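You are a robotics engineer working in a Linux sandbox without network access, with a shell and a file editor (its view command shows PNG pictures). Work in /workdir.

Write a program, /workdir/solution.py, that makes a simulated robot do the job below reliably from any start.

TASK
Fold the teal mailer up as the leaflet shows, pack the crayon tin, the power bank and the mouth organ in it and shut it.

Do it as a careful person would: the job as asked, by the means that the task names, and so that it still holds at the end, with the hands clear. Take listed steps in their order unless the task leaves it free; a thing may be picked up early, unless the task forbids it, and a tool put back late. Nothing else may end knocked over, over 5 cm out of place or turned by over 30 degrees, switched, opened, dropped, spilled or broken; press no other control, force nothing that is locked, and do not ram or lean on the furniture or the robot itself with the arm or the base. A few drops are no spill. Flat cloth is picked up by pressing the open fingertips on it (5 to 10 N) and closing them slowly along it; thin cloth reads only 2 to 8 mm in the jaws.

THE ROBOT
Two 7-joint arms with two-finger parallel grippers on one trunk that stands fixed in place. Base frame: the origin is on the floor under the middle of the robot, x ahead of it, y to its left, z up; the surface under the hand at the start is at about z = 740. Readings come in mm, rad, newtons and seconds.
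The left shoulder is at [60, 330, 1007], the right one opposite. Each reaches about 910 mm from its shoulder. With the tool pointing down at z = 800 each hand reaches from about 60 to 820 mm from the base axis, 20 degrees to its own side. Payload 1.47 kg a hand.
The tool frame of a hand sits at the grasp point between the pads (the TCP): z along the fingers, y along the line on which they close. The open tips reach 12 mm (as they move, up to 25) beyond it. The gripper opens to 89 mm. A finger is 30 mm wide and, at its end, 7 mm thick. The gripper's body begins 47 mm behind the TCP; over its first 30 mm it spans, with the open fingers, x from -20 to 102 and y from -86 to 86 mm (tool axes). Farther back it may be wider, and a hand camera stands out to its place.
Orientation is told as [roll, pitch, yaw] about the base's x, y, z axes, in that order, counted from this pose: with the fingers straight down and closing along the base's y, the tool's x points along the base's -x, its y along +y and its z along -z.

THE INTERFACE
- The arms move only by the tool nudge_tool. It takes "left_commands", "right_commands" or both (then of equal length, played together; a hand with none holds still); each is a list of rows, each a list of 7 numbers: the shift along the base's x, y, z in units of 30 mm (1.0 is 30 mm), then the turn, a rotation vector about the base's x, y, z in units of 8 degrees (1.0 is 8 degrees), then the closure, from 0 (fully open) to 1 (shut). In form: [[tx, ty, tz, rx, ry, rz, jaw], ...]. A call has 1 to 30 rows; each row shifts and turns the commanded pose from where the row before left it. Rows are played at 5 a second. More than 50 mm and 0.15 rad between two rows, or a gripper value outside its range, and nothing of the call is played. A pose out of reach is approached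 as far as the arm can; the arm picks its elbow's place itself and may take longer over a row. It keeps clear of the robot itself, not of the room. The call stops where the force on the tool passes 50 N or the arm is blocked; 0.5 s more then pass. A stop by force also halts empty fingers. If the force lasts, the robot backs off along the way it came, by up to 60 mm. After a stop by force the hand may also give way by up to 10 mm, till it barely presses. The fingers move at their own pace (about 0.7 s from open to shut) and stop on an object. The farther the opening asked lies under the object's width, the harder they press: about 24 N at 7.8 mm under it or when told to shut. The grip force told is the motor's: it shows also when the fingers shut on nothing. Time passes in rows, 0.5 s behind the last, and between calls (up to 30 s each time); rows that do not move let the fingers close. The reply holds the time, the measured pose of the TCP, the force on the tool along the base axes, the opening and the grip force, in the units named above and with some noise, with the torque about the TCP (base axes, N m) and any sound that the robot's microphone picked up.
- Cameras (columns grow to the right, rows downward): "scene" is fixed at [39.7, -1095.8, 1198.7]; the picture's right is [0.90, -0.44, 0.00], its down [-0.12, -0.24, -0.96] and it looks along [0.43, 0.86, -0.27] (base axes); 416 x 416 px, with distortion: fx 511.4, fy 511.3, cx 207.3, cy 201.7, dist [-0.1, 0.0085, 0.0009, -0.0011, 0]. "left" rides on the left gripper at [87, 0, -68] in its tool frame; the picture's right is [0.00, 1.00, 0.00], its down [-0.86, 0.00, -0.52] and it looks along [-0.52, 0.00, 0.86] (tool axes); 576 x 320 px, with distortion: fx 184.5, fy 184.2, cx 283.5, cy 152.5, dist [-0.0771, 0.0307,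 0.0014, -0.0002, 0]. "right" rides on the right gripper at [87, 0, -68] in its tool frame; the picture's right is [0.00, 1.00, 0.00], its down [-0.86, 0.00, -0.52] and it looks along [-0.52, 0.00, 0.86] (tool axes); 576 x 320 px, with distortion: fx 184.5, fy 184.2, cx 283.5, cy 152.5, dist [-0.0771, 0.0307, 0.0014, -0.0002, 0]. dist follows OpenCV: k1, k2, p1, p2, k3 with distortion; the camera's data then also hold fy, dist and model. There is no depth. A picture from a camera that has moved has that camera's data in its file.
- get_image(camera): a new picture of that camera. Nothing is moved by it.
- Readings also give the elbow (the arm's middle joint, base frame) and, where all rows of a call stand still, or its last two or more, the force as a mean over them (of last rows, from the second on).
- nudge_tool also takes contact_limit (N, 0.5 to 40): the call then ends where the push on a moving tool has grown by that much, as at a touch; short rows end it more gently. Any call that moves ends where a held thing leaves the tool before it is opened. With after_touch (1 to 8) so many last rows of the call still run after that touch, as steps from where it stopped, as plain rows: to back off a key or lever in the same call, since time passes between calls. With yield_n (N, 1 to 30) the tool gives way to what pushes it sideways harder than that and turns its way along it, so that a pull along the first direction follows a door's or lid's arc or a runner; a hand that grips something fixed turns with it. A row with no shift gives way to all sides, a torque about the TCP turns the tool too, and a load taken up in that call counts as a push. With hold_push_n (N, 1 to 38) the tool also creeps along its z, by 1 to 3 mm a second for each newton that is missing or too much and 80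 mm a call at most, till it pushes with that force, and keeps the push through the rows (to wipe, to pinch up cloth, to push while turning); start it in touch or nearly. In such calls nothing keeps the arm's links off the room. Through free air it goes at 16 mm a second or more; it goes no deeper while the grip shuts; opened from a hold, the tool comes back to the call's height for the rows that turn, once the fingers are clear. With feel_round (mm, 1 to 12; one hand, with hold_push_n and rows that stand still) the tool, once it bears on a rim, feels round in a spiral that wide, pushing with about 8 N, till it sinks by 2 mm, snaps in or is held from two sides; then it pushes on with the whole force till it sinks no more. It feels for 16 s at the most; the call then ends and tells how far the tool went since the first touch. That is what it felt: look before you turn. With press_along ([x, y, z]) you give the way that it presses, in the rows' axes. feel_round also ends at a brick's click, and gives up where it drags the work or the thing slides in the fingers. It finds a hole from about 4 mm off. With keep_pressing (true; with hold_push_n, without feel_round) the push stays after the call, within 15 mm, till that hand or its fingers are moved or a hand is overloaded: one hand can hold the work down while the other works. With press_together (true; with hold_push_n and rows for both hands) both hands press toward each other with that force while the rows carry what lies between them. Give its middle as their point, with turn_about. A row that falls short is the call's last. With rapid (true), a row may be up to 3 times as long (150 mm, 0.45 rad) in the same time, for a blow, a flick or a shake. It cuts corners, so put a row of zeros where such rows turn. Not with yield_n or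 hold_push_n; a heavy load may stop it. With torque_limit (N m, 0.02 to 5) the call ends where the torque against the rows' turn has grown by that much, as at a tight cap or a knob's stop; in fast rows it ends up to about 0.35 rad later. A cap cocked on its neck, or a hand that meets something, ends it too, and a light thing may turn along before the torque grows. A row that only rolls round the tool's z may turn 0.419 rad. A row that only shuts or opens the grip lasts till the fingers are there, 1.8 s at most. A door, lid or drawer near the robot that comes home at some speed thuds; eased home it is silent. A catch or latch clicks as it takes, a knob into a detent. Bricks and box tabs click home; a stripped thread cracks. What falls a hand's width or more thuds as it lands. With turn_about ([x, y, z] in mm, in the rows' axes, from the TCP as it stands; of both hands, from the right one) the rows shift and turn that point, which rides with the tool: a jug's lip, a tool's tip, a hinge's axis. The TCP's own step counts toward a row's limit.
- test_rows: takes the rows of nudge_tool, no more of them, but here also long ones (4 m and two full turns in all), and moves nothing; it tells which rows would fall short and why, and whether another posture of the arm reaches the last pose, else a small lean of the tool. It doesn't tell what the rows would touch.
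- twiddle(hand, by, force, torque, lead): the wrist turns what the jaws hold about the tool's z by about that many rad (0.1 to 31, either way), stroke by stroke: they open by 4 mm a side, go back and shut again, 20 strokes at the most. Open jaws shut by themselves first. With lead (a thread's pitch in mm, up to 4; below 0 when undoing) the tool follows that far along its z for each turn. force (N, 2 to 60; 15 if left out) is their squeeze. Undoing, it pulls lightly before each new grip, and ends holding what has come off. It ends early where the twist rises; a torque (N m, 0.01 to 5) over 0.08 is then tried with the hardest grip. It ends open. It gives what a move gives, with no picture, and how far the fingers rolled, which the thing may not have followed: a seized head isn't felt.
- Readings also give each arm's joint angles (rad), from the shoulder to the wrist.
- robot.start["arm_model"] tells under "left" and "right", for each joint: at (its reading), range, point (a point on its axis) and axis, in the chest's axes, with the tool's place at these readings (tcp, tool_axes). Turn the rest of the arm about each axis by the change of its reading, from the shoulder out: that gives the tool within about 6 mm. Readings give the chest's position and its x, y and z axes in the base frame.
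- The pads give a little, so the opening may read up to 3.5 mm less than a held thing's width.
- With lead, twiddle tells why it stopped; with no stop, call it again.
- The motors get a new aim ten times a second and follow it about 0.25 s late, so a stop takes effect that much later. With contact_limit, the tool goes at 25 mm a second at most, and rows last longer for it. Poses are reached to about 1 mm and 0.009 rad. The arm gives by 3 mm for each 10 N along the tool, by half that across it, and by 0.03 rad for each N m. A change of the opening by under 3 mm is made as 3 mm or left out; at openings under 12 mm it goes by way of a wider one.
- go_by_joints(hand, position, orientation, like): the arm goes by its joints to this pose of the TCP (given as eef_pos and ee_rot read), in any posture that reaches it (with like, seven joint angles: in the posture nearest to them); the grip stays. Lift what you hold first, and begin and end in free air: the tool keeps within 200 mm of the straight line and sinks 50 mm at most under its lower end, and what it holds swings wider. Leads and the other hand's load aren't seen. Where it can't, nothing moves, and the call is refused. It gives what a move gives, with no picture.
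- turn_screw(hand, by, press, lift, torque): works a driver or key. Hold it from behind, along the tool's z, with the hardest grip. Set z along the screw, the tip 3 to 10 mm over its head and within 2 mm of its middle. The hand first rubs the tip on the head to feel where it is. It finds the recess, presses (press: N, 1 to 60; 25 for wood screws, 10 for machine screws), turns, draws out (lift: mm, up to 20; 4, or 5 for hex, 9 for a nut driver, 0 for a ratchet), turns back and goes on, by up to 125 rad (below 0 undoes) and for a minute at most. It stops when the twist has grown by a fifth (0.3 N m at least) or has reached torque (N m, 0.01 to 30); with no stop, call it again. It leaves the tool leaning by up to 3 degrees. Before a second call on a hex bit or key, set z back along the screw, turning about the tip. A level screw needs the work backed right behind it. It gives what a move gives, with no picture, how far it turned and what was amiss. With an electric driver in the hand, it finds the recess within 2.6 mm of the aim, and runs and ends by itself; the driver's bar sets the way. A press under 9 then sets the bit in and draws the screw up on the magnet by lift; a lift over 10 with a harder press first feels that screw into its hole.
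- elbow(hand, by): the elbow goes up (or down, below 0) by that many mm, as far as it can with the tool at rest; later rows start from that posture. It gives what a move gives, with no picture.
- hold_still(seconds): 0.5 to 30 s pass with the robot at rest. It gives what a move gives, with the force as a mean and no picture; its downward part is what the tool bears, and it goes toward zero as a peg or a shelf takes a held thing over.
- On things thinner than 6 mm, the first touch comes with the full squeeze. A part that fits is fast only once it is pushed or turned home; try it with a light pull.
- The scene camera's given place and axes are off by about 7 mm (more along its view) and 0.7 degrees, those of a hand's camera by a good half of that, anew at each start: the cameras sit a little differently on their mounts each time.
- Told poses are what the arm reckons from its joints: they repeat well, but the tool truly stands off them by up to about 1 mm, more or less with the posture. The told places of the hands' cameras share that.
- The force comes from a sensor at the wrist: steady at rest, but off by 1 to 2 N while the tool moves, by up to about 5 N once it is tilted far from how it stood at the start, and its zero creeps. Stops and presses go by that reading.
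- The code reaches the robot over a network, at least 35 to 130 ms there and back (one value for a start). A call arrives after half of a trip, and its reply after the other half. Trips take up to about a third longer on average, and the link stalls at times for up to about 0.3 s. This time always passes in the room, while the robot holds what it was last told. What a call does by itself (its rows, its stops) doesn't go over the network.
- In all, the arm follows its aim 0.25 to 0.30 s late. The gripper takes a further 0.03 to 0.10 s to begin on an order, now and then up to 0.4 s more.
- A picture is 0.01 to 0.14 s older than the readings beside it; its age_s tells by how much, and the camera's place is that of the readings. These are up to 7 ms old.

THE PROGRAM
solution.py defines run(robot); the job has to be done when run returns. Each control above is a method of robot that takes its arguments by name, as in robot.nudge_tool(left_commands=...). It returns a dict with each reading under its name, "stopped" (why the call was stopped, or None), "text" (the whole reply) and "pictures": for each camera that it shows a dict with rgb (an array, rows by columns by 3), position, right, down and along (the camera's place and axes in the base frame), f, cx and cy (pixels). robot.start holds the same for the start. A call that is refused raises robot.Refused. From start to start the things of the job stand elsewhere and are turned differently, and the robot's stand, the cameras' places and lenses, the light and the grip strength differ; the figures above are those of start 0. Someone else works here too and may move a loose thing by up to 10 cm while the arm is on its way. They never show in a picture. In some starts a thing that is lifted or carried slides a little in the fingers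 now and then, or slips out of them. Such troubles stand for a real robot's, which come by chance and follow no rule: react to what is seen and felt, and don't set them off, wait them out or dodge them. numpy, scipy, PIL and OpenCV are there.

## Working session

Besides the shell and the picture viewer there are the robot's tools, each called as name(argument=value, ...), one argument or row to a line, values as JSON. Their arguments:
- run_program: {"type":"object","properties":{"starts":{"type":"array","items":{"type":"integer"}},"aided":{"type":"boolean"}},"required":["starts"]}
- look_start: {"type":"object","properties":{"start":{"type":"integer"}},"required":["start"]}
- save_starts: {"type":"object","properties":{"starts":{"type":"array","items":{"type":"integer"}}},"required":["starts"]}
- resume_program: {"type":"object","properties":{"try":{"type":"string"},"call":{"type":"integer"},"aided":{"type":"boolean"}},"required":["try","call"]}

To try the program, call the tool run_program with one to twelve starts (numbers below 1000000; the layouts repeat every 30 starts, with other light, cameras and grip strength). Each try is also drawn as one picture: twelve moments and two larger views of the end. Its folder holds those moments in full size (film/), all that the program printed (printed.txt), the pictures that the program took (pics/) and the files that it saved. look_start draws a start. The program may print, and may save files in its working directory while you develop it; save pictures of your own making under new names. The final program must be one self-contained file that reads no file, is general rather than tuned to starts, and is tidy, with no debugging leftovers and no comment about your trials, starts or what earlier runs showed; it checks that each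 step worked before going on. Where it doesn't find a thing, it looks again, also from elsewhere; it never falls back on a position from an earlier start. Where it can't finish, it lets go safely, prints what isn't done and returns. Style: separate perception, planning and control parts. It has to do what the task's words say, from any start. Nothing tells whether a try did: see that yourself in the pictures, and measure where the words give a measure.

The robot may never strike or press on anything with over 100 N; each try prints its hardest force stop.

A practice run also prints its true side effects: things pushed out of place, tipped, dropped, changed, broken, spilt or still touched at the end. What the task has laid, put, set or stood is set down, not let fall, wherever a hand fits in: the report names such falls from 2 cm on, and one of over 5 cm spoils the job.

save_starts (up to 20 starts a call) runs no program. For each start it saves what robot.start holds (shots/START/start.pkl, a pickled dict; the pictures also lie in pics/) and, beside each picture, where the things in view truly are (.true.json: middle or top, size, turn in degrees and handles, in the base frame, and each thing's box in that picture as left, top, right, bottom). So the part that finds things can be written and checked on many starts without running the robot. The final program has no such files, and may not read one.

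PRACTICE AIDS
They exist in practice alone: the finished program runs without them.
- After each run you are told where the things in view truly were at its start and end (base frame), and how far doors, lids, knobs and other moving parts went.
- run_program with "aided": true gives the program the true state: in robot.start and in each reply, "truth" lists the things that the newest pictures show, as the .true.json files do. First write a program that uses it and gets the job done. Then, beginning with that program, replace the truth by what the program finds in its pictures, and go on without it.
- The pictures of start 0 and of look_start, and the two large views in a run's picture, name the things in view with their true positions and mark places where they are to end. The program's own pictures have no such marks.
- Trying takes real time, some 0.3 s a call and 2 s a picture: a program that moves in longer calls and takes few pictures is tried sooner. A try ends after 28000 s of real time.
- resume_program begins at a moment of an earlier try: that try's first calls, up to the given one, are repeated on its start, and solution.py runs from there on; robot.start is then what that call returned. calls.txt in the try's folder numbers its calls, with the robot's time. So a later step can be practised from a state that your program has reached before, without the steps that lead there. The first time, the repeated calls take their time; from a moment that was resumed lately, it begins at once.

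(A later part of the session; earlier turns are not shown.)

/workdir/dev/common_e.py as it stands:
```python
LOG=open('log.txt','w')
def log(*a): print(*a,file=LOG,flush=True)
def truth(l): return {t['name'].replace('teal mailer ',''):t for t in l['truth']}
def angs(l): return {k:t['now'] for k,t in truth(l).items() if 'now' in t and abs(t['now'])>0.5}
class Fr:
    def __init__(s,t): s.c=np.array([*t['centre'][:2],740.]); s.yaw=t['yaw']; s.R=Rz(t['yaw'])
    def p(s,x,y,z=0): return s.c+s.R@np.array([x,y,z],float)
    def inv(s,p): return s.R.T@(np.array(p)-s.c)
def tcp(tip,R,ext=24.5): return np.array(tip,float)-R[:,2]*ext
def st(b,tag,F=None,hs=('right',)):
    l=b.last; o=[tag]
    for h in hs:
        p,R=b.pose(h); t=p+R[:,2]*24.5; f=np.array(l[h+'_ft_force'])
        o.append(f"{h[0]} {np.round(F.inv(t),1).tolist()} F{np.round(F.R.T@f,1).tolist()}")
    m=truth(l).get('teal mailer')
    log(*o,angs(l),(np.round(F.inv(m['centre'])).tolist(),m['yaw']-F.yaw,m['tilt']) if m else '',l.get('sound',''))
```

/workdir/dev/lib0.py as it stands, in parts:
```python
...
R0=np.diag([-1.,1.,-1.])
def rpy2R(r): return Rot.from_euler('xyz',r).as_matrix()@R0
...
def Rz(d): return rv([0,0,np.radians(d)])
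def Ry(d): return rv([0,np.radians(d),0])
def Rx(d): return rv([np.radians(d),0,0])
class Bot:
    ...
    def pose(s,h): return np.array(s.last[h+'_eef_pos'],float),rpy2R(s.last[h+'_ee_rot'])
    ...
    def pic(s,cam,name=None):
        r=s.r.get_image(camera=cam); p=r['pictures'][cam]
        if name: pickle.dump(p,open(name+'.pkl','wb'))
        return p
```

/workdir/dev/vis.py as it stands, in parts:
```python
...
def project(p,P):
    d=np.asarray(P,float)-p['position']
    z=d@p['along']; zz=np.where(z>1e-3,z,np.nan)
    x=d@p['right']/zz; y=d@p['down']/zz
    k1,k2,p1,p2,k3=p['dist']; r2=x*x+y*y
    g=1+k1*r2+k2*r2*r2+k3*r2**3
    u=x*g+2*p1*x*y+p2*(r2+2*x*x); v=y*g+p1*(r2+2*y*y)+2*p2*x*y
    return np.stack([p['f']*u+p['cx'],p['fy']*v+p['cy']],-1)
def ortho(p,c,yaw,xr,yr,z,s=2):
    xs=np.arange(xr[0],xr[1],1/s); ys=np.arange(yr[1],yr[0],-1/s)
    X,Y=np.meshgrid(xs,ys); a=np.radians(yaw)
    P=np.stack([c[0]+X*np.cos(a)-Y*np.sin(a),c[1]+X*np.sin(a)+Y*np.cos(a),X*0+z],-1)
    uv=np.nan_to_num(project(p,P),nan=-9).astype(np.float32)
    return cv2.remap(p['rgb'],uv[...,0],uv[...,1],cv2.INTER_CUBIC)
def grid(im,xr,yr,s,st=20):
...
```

```bash
cd /workdir; ./lg
```

```text
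above r [212.0, -156.1, 135.5] F[0.1, -0.0, 0.0] {} ([0.0, 0.0, 1.0], 0.0, 0) 
lpress l [-19.1, 40.3, -10.0] F[-2.3, -2.7, 8.4] {} ([0.0, 0.0, 1.0], 0.0, 0) 
drag l [-46.0, -62.5, -10.8] F[0.2, 3.1, 7.4] {} ([-21.0, -83.0, 1.0], -8.0, 0) 
[430.  -6. 740.] -83.0
STOP stopped in row 3 (left hand): the held thing left the tool; the comman
lpress l [-39.2, 14.8, 2.0] F[-6.4, -5.4, 20.4] {} ([1.0, -0.0, 1.0], 0.0, 0) 
[-108   -6] r [60.5, -122.2, -16.1] F[0.6, -4.0, 0.4] {'front wall': 2.6} ([2.0, 4.0, 1.0], 1.0, 0) 
[-108.5    1.8] r [60.5, -121.2, -7.8] F[1.0, -2.7, -2.5] {'front wall': 9.9} ([2.0, 4.0, 1.0], 1.0, 0) 
[-108.4    4.5] r [59.4, -121.1, -4.1] F[1.7, -2.7, -3.3] {'front wall': 12.9} ([2.0, 4.0, 1.0], 1.0, 0) 
[-108.     9.1] r [60.2, -120.3, 0.7] F[1.1, -1.9, -3.1] {'front wall': 15.7} ([2.0, 4.0, 1.0], 1.0, 0) 
[-105.9   17.9] r [59.4, -118.6, 8.0] F[1.0, -2.7, -3.5] {'front wall': 21.6} ([2.0, 4.0, 1.0], 1.0, 0) 
release[-108.3   -3.6] r [59.8, -120.5, -11.3] F[0.2, -0.0, 0.0] {'front wall': 7.3} ([3.0, 5.0, 1.0], 1.0, 0) 
[-108.     9.1] r [60.1, -121.4, -0.5] F[-0.6, -2.6, -0.3] {'front wall': 13.5} ([4.0, 5.0, 1.0], 1.0, 0) 
[-105.9   17.9] r [60.5, -118.7, 8.7] F[0.3, -2.8, -3.1] {'front wall': 21.6} ([4.0, 5.0, 1.0], 2.0, 0) 
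[-102.3   26.2] r [60.2, -115.1, 17.0] F[1.1, -1.8, -2.7] {'front wall': 29.5} ([4.0, 5.0, 1.0], 2.0, 0) 
[-94.3  37.2] r [59.6, -108.3, 27.8] F[1.9, -3.5, -2.3] {'front wall': 40.6} ([4.0, 5.0, 1.0], 2.0, 0) 
release[-108.5    0. ] r [59.8, -120.5, -7.8] F[0.1, -0.2, 0.1] {'front wall': 17.6} ([4.0, 5.0, 1.0], 2.0, 0) 
[-102.3   26.2] r [60.0, -114.9, 16.6] F[1.4, -2.1, -0.1] {'front wall': 29.3} ([4.0, 5.0, 1.0], 2.0, 0) 
[-94.3  37.2] r [59.6, -107.4, 28.4] F[-0.5, -2.7, -2.5] {'front wall': 41.6} ([4.0, 5.0, 1.0], 2.0, 0) 
[-83.8  45.8] r [59.5, -97.2, 37.5] F[-0.6, -4.4, -0.8] {'front wall': 53.6} ([4.0, 5.0, 1.0], 2.0, 0) 
[-71.4  51.3] r [59.5, -83.9, 42.3] F[0.2, -4.1, 0.1] {'front wall': 67.4} ([4.0, 6.0, 1.0], 2.0, 0) 
[-58.   53.5] r [59.8, -70.8, 44.9] F[-1.6, -4.0, 0.1] {'front wall': 81.3} ([4.0, 6.0, 1.0], 2.0, 0) 
release[-107.1   13.5] r [61.1, -119.2, 4.0] F[0.1, -0.0, 0.0] {'front wall': 39.7} ([4.0, 6.0, 1.0], 2.0, 0) 
wait r [61.2, -119.1, 4.0] F[0.2, -0.1, 0.1] {'front wall': 39.7} ([4.0, 6.0, 1.0], 2.0, 0) 
[-58.   53.5] r [59.5, -71.7, 45.2] F[-1.3, -3.7, -0.2] {'front wall': 80.5} ([4.0, 6.0, 1.0], 2.0, 0) 
[-44.5  52.1] r [59.3, -57.2, 43.1] F[-0.4, -3.5, 1.5] {'front wall': 96.3} ([4.0, 6.0, 1.0], 2.0, 0) 
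[-31.8  47.3] r [59.9, -43.9, 38.7] F[-1.4, -3.8, 1.6] {'front wall': 112.3} ([4.0, 6.0, 1.0], 2.0, 0) 
[-20.8  39.3] r [60.5, -33.1, 31.1] F[-0.7, -2.6, 2.9] {'front wall': 127.8} ([4.0, 6.0, 1.0], 2.0, 0) 
release[-102.3   26.2] r [60.7, -115.1, 15.0] F[-0.0, -0.3, 0.1] {'front wall': 64.9} ([4.0, 6.0, 1.0], 2.0, 0) 
wait r [60.7, -115.0, 15.0] F[-0.0, -0.4, 0.2] {'front wall': 64.9} ([4.0, 6.0, 1.0], 2.0, 0) 
```

```bash
cd /workdir
cat > dev/e6.py <<'E'
def run(robot):
    b=Bot(robot); b.pic('scene'); b.last=robot.hold_still(seconds=0.5); F=Fr(truth(b.last)['teal mailer']); log(F.c,F.yaw)
    B=Rz(F.yaw+90); RL=B@Rx(-25)@R0; RR=B@Ry(-35)@R0
    p,R=b.pose('left')
    b.go(left=[(p+[0,0,20],R),(tcp(F.p(-70,35,30),RL),RL,1.0),(tcp(F.p(-70,35,12),RL),RL)])
    b.last=robot.nudge_tool(left_commands=[[0]*6+[1]]*6,hold_push_n=20,keep_pressing=True,press_along=[0,0,-1]); st(b,'lpress',F,('left',))
    X=50
    def corner(y,z,R): return F.p(X,y,z)-R@np.array([-15.7,0,24.5])
    def arc(a,r=52):
        R=B@Ry(-np.interp(a,[60,150],[35,0]))@R0
        a=np.radians(a); return (corner(-56.5-r*np.cos(a)-1.5*np.sin(a),1.5+r*np.sin(a)-1.5*np.cos(a),R),R)
    def go(*aa,tag=''):
        b.go(right=[arc(a) for a in aa]+[(None,None)]*2,step=12); st(b,f'{tag}{aa[-1]}',F)
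    go(45,60,75,90,105,120,128)
    for i in range(3):
        b.last=robot.hold_still(seconds=10); st(b,'hold',F)
    go(105,90,75,60,45,tag='release')
    for k in range(2):
        go(60,75,90,105,120,135,150)
        go(105,90,75,60,45,tag='release')
    go(60,75,90,105,120,135,150)
    for a in (160,170,175,180,184): go(a)
    go(165,150,135,120,105,90,75,60,tag='release')
    go(75,90,105,120,135,150,165,180,188)
    b.last=robot.hold_still(seconds=10); st(b,'hold',F)
    go(165,150,135,120,105,90,75,60,tag='release')
    b.pic('scene'); b.pic('left')
E
cat dev/lib0.py dev/common_e.py dev/e6.py > solution.py; tail -3 runs/012_start12/calls.txt
```

```text
32 71.2 s hold_still
33 71.3 s get_image
34 71.3 s get_image
```

resume_program(
  try="012_start12",
  call=32,
  aided=true,
)

```text
start 12: the program ran to its end; ended at 162 s after 25 calls; force stops 2, the hardest at 70 N; side effects: lost mailer is still touched; picture: runs/013_start12/film.png
truly, at the start (base frame, mm): teal mailer middle [516.0, -5.0, 741.0], turned -75.0 degrees; crayon tin middle [766.0, -210.0, 748.0], turned -77.0 degrees; teal mailer inside top [520.0, -4.0, 743.0], turned -75.0 degrees; power bank middle [523.0, -434.0, 748.0], turned 74.0 degrees; mouth organ middle [598.0, 261.0, 749.0], turned -108.0 degrees; teal mailer right inner wall middle [567.0, -195.0, 741.0], turned to 0.0 degrees (shut 90.0, open 0.0); teal mailer right wall top middle [558.0, -161.0, 741.0], turned to 0.0 degrees (shut 90.0, open 0.0); teal mailer left outer wall middle [483.0, 117.0, 741.0], turned to -0.0 degrees (shut 90.0, open 0.0); teal mailer left wall top middle [474.0, 151.0, 741.0], turned to 0.0 degrees (shut 90.0, open 0.0); teal mailer left front ear middle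 [401.0, 83.0, 741.0], turned to -0.0 degrees (shut 90.0, open 0.0); teal mailer right outer wall middle [548.0, -127.0, 741.0], turned to -0.0 degrees (shut 90.0, open 0.0); teal mailer left inner wall middle [465.0, 185.0, 741.0], turned to 0.0 degrees (shut 90.0, open 0.0); teal mailer right front ear middle [461.0, -139.0, 741.0], turned to -0.0 degrees (shut 90.0, open 0.0); teal mailer left back ear middle [571.0, 129.0, 741.0], turned to 0.0 degrees (shut 90.0, open 0.0); teal mailer right back ear middle [630.0, -93.0, 741.0], turned to 0.0 degrees (shut 90.0, open 0.0); teal mailer front wall middle [430.0, -28.0, 741.0], turned to 0.0 degrees (shut 90.0, open 0.0)
truly, at the end (base frame, mm): teal mailer middle [454.0, -9.0, 741.0], turned -76.0 degrees; crayon tin middle [766.0, -210.0, 748.0], turned -77.0 degrees; teal mailer inside top [458.0, -8.0, 743.0], turned -76.0 degrees; power bank middle [523.0, -434.0, 748.0], turned 74.0 degrees; mouth organ middle [598.0, 261.0, 749.0], turned -108.0 degrees; teal mailer left outer wall middle [423.0, 113.0, 742.0], turned to 0.3 degrees (shut 90.0, open 0.0); teal mailer left back ear middle [511.0, 124.0, 742.0], turned to 0.2 degrees (shut 90.0, open 0.0); teal mailer left wall top middle [414.0, 148.0, 742.0], turned to -0.0 degrees (shut 90.0, open 0.0); teal mailer front wall middle [402.0, -22.0, 774.0], turned to 94.6 degrees (shut 90.0, open 0.0); teal mailer right front ear middle [412.0, -131.0, 774.0], turned to -43.0 degrees (shut 90.0, open 0.0); teal mailer left front ear middle [359.0, 78.0, 774.0], turned to -43.0 degrees (shut 90.0, open 0.0); teal mailer back wall middle [541.0, 13.0, 741.0], turned to -0.0 degrees (shut 90.0, open 0.0); teal mailer left inner wall middle [405.0, 182.0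, 742.0], turned to -0.0 degrees (shut 90.0, open 0.0); teal mailer left lid wing middle [599.0, 138.0, 742.0], turned to 0.0 degrees (shut 90.0, open 0.0); teal mailer right outer wall middle [485.0, -131.0, 742.0], turned to 0.1 degrees (shut 90.0, open 0.0); teal mailer lid middle [625.0, 35.0, 741.0], turned to 0.0 degrees (shut 90.0, open 0.0)
truly, parts that move: teal mailer right inner wall turns from 90 (shut) to 0 (open) degrees: 0 at the start, 0 to 0 on the way, 0 at the end; teal mailer right wall top turns from 90 (shut) to 0 (open) degrees: 0 at the start, 0 to 0 on the way, 0 at the end; teal mailer left outer wall turns from 90 (shut) to 0 (open) degrees: -0 at the start, -0 to 0.3 on the way, 0.3 at the end; teal mailer left wall top turns from 90 (shut) to 0 (open) degrees: 0 at the start, 0 to 0 on the way, -0 at the end; teal mailer left front ear turns from 90 (shut) to 0 (open) degrees: -0 at the start, -78.9 to -0 on the way, -43 at the end; teal mailer right outer wall turns from 90 (shut) to 0 (open) degrees: -0 at the start, -0 to 0.3 on the way, 0.1 at the end; teal mailer left inner wall turns from 90 (shut) to 0 (open) degrees: 0 at the start, 0 to 0 on the way, -0 at the end; teal mailer right front ear turns from 90 (shut) to 0 (open) degrees: -0 at the start, -78.9 to -0 on the way, -43 at the end
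```

```bash
cd /workdir; ./lg
```

```text
[436.  -9. 740.] -81.0
lpress l [-73.0, 30.2, 2.9] F[-5.2, -6.1, 20.5] {'front wall': 64.8} ([0.0, 0.0, 1.0], 0.0, 0) 
128 r [50.3, -41.3, 41.3] F[1.3, -2.2, 1.8] {'front wall': 123.7} ([1.0, 3.0, 1.0], 1.0, 0) 
hold r [50.1, -41.3, 41.2] F[1.0, -1.9, 1.7] {'front wall': 123.6} ([1.0, 3.0, 1.0], 1.0, 0) 
hold r [50.1, -41.3, 41.3] F[0.8, -1.5, 1.7] {'front wall': 123.5} ([1.0, 3.0, 1.0], 1.0, 0) 
hold r [50.1, -41.3, 41.3] F[0.9, -1.5, 1.9] {'front wall': 123.4} ([1.0, 3.0, 1.0], 1.0, 0) 
release45 r [50.3, -107.2, 27.4] F[0.2, -0.0, 0.0] {'front wall': 71.4} ([1.0, 3.0, 1.0], 1.0, 0) 
150 r [49.5, -28.1, 32.1] F[1.2, -4.7, 7.7] {'front wall': 141.5, 'left front ear': -13.1, 'right front ear': -13.1} ([2.0, 5.0, 1.0], 2.0, 0) 
release45 r [50.6, -107.1, 25.2] F[0.2, 0.1, 0.2] {'front wall': 76.6, 'right front ear': -0.7, 'left front ear': -0.7} ([2.0, 5.0, 1.0], 2.0, 0) 
150 r [49.3, -28.4, 31.4] F[1.7, -4.7, 8.1] {'front wall': 141.7, 'left front ear': -13.5, 'right front ear': -13.5} ([2.0, 5.0, 1.0], 2.0, 0) 
release45 r [51.2, -106.0, 26.0] F[0.1, -0.1, 0.1] {'front wall': 79.0, 'right front ear': -0.8, 'left front ear': -0.8} ([2.0, 5.0, 1.0], 2.0, 0) 
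150 r [49.1, -29.2, 30.9] F[1.5, -4.6, 7.9] {'front wall': 140.7, 'left front ear': -11.5, 'right front ear': -11.5} ([2.0, 6.0, 1.0], 2.0, 0) 
160 r [48.7, -23.7, 24.8] F[1.3, -8.7, 17.0] {'front wall': 149.7, 'right front ear': -35.8, 'left front ear': -35.8} ([2.0, 7.0, 1.0], 2.0, 0) 
170 r [48.5, -19.3, 16.3] F[1.7, -10.4, 26.6] {'right front ear': -78.9, 'front wall': 161.6, 'left front ear': -78.9} ([2.0, 7.0, 1.0], 2.0, 0) 
175 r [48.3, -19.2, 15.5] F[4.0, -16.3, 44.6] {'right front ear': -78.8, 'front wall': 162.3, 'left front ear': -78.8} ([2.0, 7.0, 1.0], 2.0, 0) 
STOP stopped in row 2 (right hand): the force on the tool passed its limit 
180 r [48.0, -17.9, 18.1] F[1.9, -4.1, 9.4] {'front wall': 159.4, 'right front ear': -73.2, 'left front ear': -73.2} ([2.0, 8.0, 1.0], 3.0, 0) 
184 r [48.2, -17.0, 15.4] F[6.9, -16.4, 46.7] {'right front ear': -78.8, 'front wall': 162.3, 'left front ear': -78.8} ([2.0, 9.0, 1.0], 3.0, 0) 
release60 r [52.2, -99.9, 17.2] F[-0.0, -0.3, 0.1] {'front wall': 94.3, 'right front ear': -42.7, 'left front ear': -42.7} ([2.0, 9.0, 1.0], 3.0, 0) 
STOP stopped in row 19 (right hand): the force on the tool passed its limit
188 r [49.0, -19.6, 17.1] F[-1.1, -1.9, 5.0] {'front wall': 157.5, 'right front ear': -71.3, 'left front ear': -71.3} ([2.0, 13.0, 1.0], 4.0, 0) 
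hold r [49.3, -20.4, 19.1] F[-1.4, -1.3, 4.6] {'front wall': 154.6, 'right front ear': -61.9, 'left front ear': -61.9} ([2.0, 13.0, 1.0], 4.0, 0) 
release60 r [50.9, -97.5, 34.6] F[-0.1, -0.4, 0.0] {'front wall': 94.6, 'right front ear': -43.0, 'left front ear': -43.0} ([3.0, 18.0, 1.0], 5.0, 0) 
```

```bash
cd /workdir
python3 - <<'E'
import sys; sys.path.insert(0,'/workdir/dev')
from vis import *
from lib0 import rpy2R
def plane(p,T,R,ax,xr,zr,s):
    xs=np.arange(xr[0],xr[1],1/s); zs=np.arange(zr[1],zr[0],-1/s)
    X,Z=np.meshgrid(xs,zs)
    P=T+X[...,None]*R[:,ax]-Z[...,None]*R[:,2]
    uv=np.nan_to_num(project(p,P),nan=-9).astype(np.float32)
    return grid(cv2.remap(p['rgb'],uv[...,0],uv[...,1],cv2.INTER_CUBIC),xr,zr,s)
o=[]
for s,h,ax in((14,'right',0),(17,'left',0),(24,'right',0)):
    d=pickle.load(open(f'shots/{s}/start.pkl','rb'))
    o.append(plane(d['pictures']['scene'],np.array(d[h+'_eef_pos']),rpy2R(d[h+'_ee_rot']),ax,(-90,150),(-40,300),1.6))
for n,yaw in(('h1',74.5),('h2',74.5)):
    p=pickle.load(open(f'runs/004_start12/{n}.pkl','rb'))
    o.append(plane(p,np.array([479.7,-80.6,849.9]),rpy2R([0,0,np.radians(yaw)]),1,(-110,110),(-40,300),1.6))
cv2.imwrite('z.png',np.hstack(o)[:,:,::-1])
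E
```

```text
(no output)
```

View /workdir/z.png

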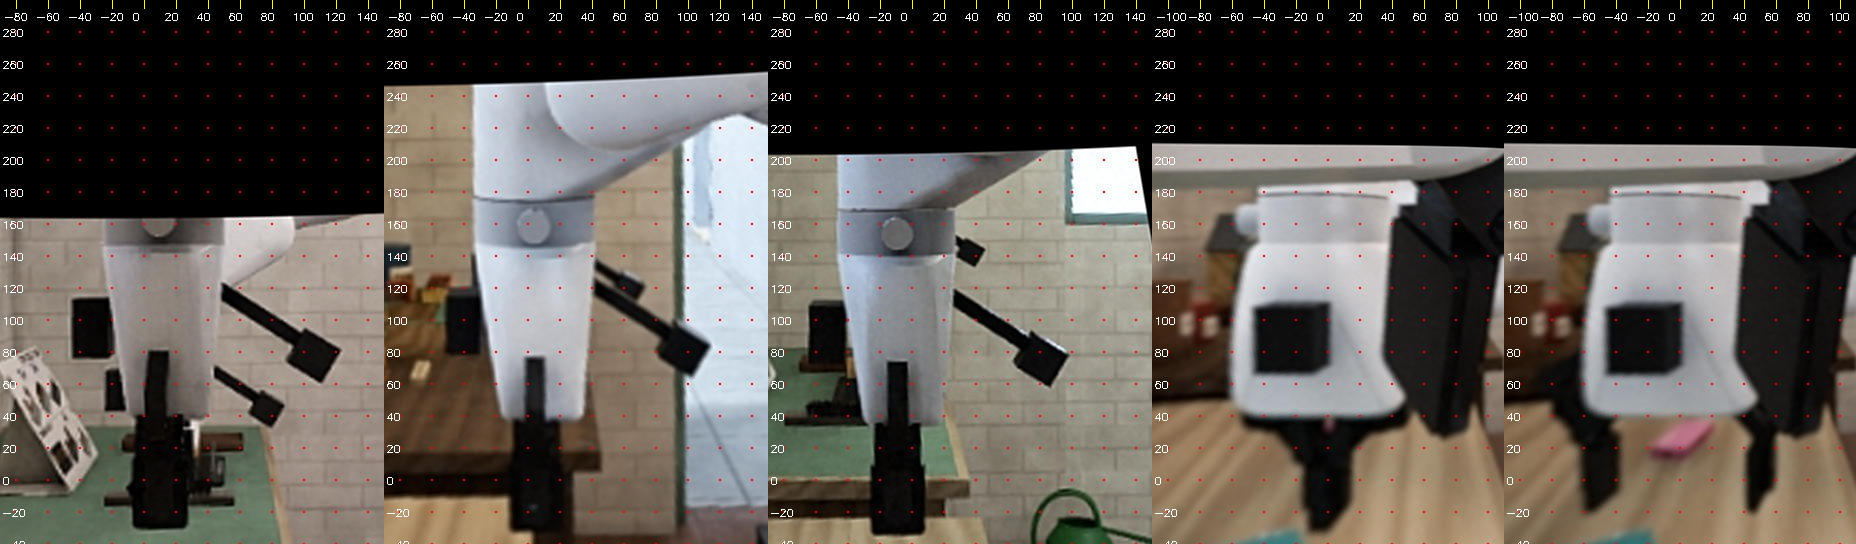

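```bash
cd /workdir
python3 - <<'E'
import sys; sys.path.insert(0,'/workdir/dev')
from vis import *
o=[]
for s in (14,12,22,16):
    d=pickle.load(open(f'shots/{s}/start.pkl','rb'))
    xr=(-400,400);yr=(230,480)
    o.append(np.hstack([grid(ortho(d['pictures'][c],(0,0),-90,xr,yr,740,1),xr,yr,1,50) for c in('left','right')]))
cv2.imwrite('z.png',np.vstack(o)[:,:,::-1])
E
```

```text
(no output)
```

View /workdir/z.png

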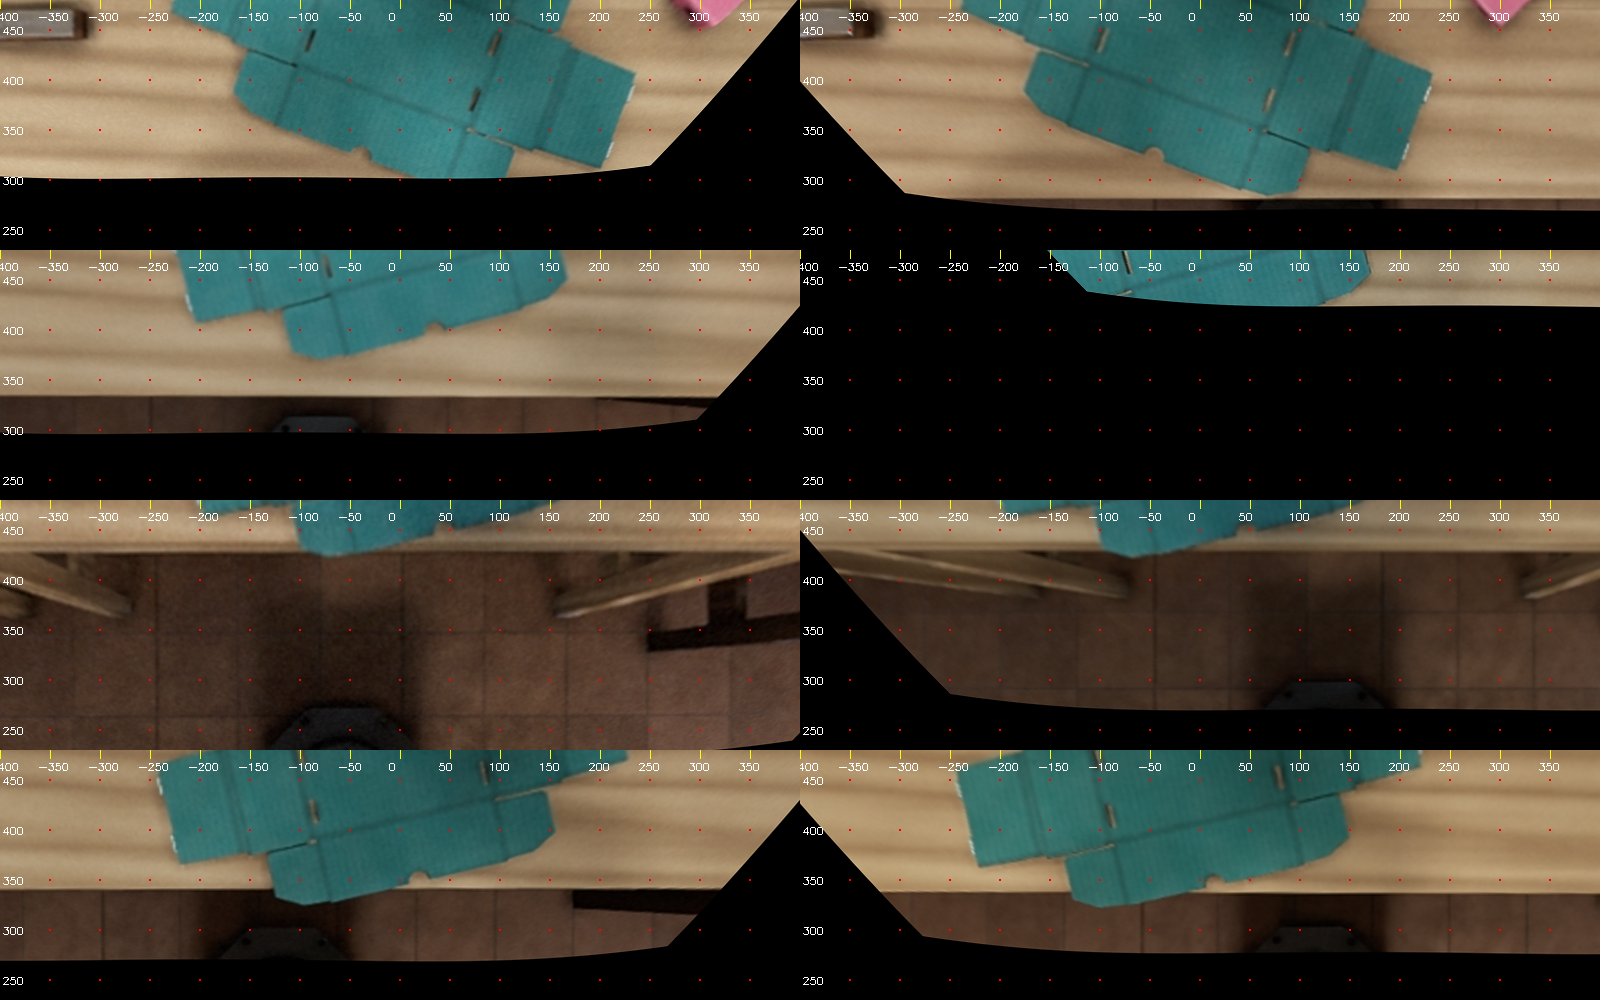

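```bash
cd /workdir; ls; echo; cat dev/lib0.py; echo; cat dev/common_e.py; echo; cat dev/vis.py; cat lg; ls dev runs
```

```text
dev
lg
m_scene0.png
m_scene1.png
m_scene2.png
pics
runs
shots
show_true.py
solution.py
start0
summ.py
z.png
z2.png

import numpy as np, cv2, pickle
from scipy.spatial.transform import Rotation as Rot
R0=np.diag([-1.,1.,-1.])
def rpy2R(r): return Rot.from_euler('xyz',r).as_matrix()@R0
def R2rpy(R): return Rot.from_matrix(R@R0).as_euler('xyz')
def rv(v): return Rot.from_rotvec(v).as_matrix()
def Rz(d): return rv([0,0,np.radians(d)])
def Ry(d): return rv([0,np.radians(d),0])
def Rx(d): return rv([np.radians(d),0,0])
class Bot:
    def __init__(s,robot):
        s.r=robot; s.last=robot.start; s.jaw={h:float(np.clip(1-robot.start[h+'_opening']/88.7,0,1)) for h in('left','right')}; s.n=0
    def pose(s,h): return np.array(s.last[h+'_eef_pos'],float),rpy2R(s.last[h+'_ee_rot'])
    def rows(s,h,way,step=40,astep=0.13):
        p,R=s.pose(h); j=s.jaw[h]; out=[]
        for w in way:
            q=p if w[0] is None else np.array(w[0],float); Q=R if w[1] is None else w[1]
            if len(w)>2 and w[2] is not None: j=w[2]
            d=q-p; v=Rot.from_matrix(Q@R.T).as_rotvec()
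            n=max(1,int(np.ceil(np.linalg.norm(d)/step)),int(np.ceil(np.linalg.norm(v)/astep)))
            out+=[[*(d/n/30),*(np.degrees(v)/n/8),j]]*n
            p,R=q,Q
        s.jaw[h]=j
        return [[float(x) for x in r] for r in out]
    def go(s,left=None,right=None,step=40,astep=0.13,**kw):
        L=s.rows('left',left,step,astep) if left else None
        Rr=s.rows('right',right,step,astep) if right else None
        n=max(len(L or []),len(Rr or []))
        if L: L+=[[0]*6+[L[-1][6]]]*(n-len(L))
        if Rr: Rr+=[[0]*6+[Rr[-1][6]]]*(n-len(Rr))
        for i in range(0,n,30):
            a={}
            if L:a['left_commands']=L[i:i+30]
            if Rr:a['right_commands']=Rr[i:i+30]
            s.last=s.r.nudge_tool(**a,**kw)
            if s.last['stopped']: (kw.get('contact_limit') or log('STOP',s.last['stopped'][:70])); break
        return s.last
    def show(s,tag=''):
        l=s.last
        print(tag,'t',l['clock'],*[f"{h[0]} p{l[h+'_eef_pos']} r{np.round(np.degrees(l[h+'_ee_rot']),1).tolist()} F{l[h+'_ft_force']} o{l[h+'_opening']}" for h in('left','right')])
    def pic(s,cam,name=None):
        r=s.r.get_image(camera=cam); p=r['pictures'][cam]
        if name: pickle.dump(p,open(name+'.pkl','wb'))
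        return p

LOG=open('log.txt','w')
def log(*a): print(*a,file=LOG,flush=True)
def truth(l): return {t['name'].replace('teal mailer ',''):t for t in l['truth']}
def angs(l): return {k:t['now'] for k,t in truth(l).items() if 'now' in t and abs(t['now'])>0.5}
class Fr:
    def __init__(s,t): s.c=np.array([*t['centre'][:2],740.]); s.yaw=t['yaw']; s.R=Rz(t['yaw'])
    def p(s,x,y,z=0): return s.c+s.R@np.array([x,y,z],float)
    def inv(s,p): return s.R.T@(np.array(p)-s.c)
def tcp(tip,R,ext=24.5): return np.array(tip,float)-R[:,2]*ext
def st(b,tag,F=None,hs=('right',)):
    l=b.last; o=[tag]
    for h in hs:
        p,R=b.pose(h); t=p+R[:,2]*24.5; f=np.array(l[h+'_ft_force'])
        o.append(f"{h[0]} {np.round(F.inv(t),1).tolist()} F{np.round(F.R.T@f,1).tolist()}")
    m=truth(l).get('teal mailer')
    log(*o,angs(l),(np.round(F.inv(m['centre'])).tolist(),m['yaw']-F.yaw,m['tilt']) if m else '',l.get('sound',''))

import numpy as np, cv2, pickle
def project(p,P):
    d=np.asarray(P,float)-p['position']
    z=d@p['along']; zz=np.where(z>1e-3,z,np.nan)
    x=d@p['right']/zz; y=d@p['down']/zz
    k1,k2,p1,p2,k3=p['dist']; r2=x*x+y*y
    g=1+k1*r2+k2*r2*r2+k3*r2**3
    u=x*g+2*p1*x*y+p2*(r2+2*x*x); v=y*g+p1*(r2+2*y*y)+2*p2*x*y
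    return np.stack([p['f']*u+p['cx'],p['fy']*v+p['cy']],-1)
def ortho(p,c,yaw,xr,yr,z,s=2):
    xs=np.arange(xr[0],xr[1],1/s); ys=np.arange(yr[1],yr[0],-1/s)
    X,Y=np.meshgrid(xs,ys); a=np.radians(yaw)
    P=np.stack([c[0]+X*np.cos(a)-Y*np.sin(a),c[1]+X*np.sin(a)+Y*np.cos(a),X*0+z],-1)
    uv=np.nan_to_num(project(p,P),nan=-9).astype(np.float32)
    return cv2.remap(p['rgb'],uv[...,0],uv[...,1],cv2.INTER_CUBIC)
def grid(im,xr,yr,s,st=20):
    im=im.copy()
    for x in range(int(np.ceil(xr[0]/st))*st,xr[1],st):
        u=int((x-xr[0])*s); cv2.line(im,(u,0),(u,8),(255,255,0),1); cv2.putText(im,str(x),(u-12,20),0,0.35,(255,255,255),1)
        for y in range(int(np.ceil(yr[0]/st))*st,yr[1],st):
            v=int((yr[1]-y)*s); im[v-1:v+1,u-1:u+1]=(255,0,0)
    for y in range(int(np.ceil(yr[0]/st))*st,yr[1],st):
        v=int((yr[1]-y)*s); cv2.putText(im,str(y),(2,v+4),0,0.35,(255,255,255),1)
    return im
#!/bin/bash
cat $(ls -d /workdir/runs/* | tail -${1:-1} | head -1)/log.txt
dev:
common_e.py
e1.py
e2.py
e3.py
e4.py
e5.py
e6.py
lib0.py
vis.py

runs:
003_start0
004_start12
005_start12
006_start12
007_start12
008_start3
009_start12
010_start12
011_start12
012_start12
013_start12
```

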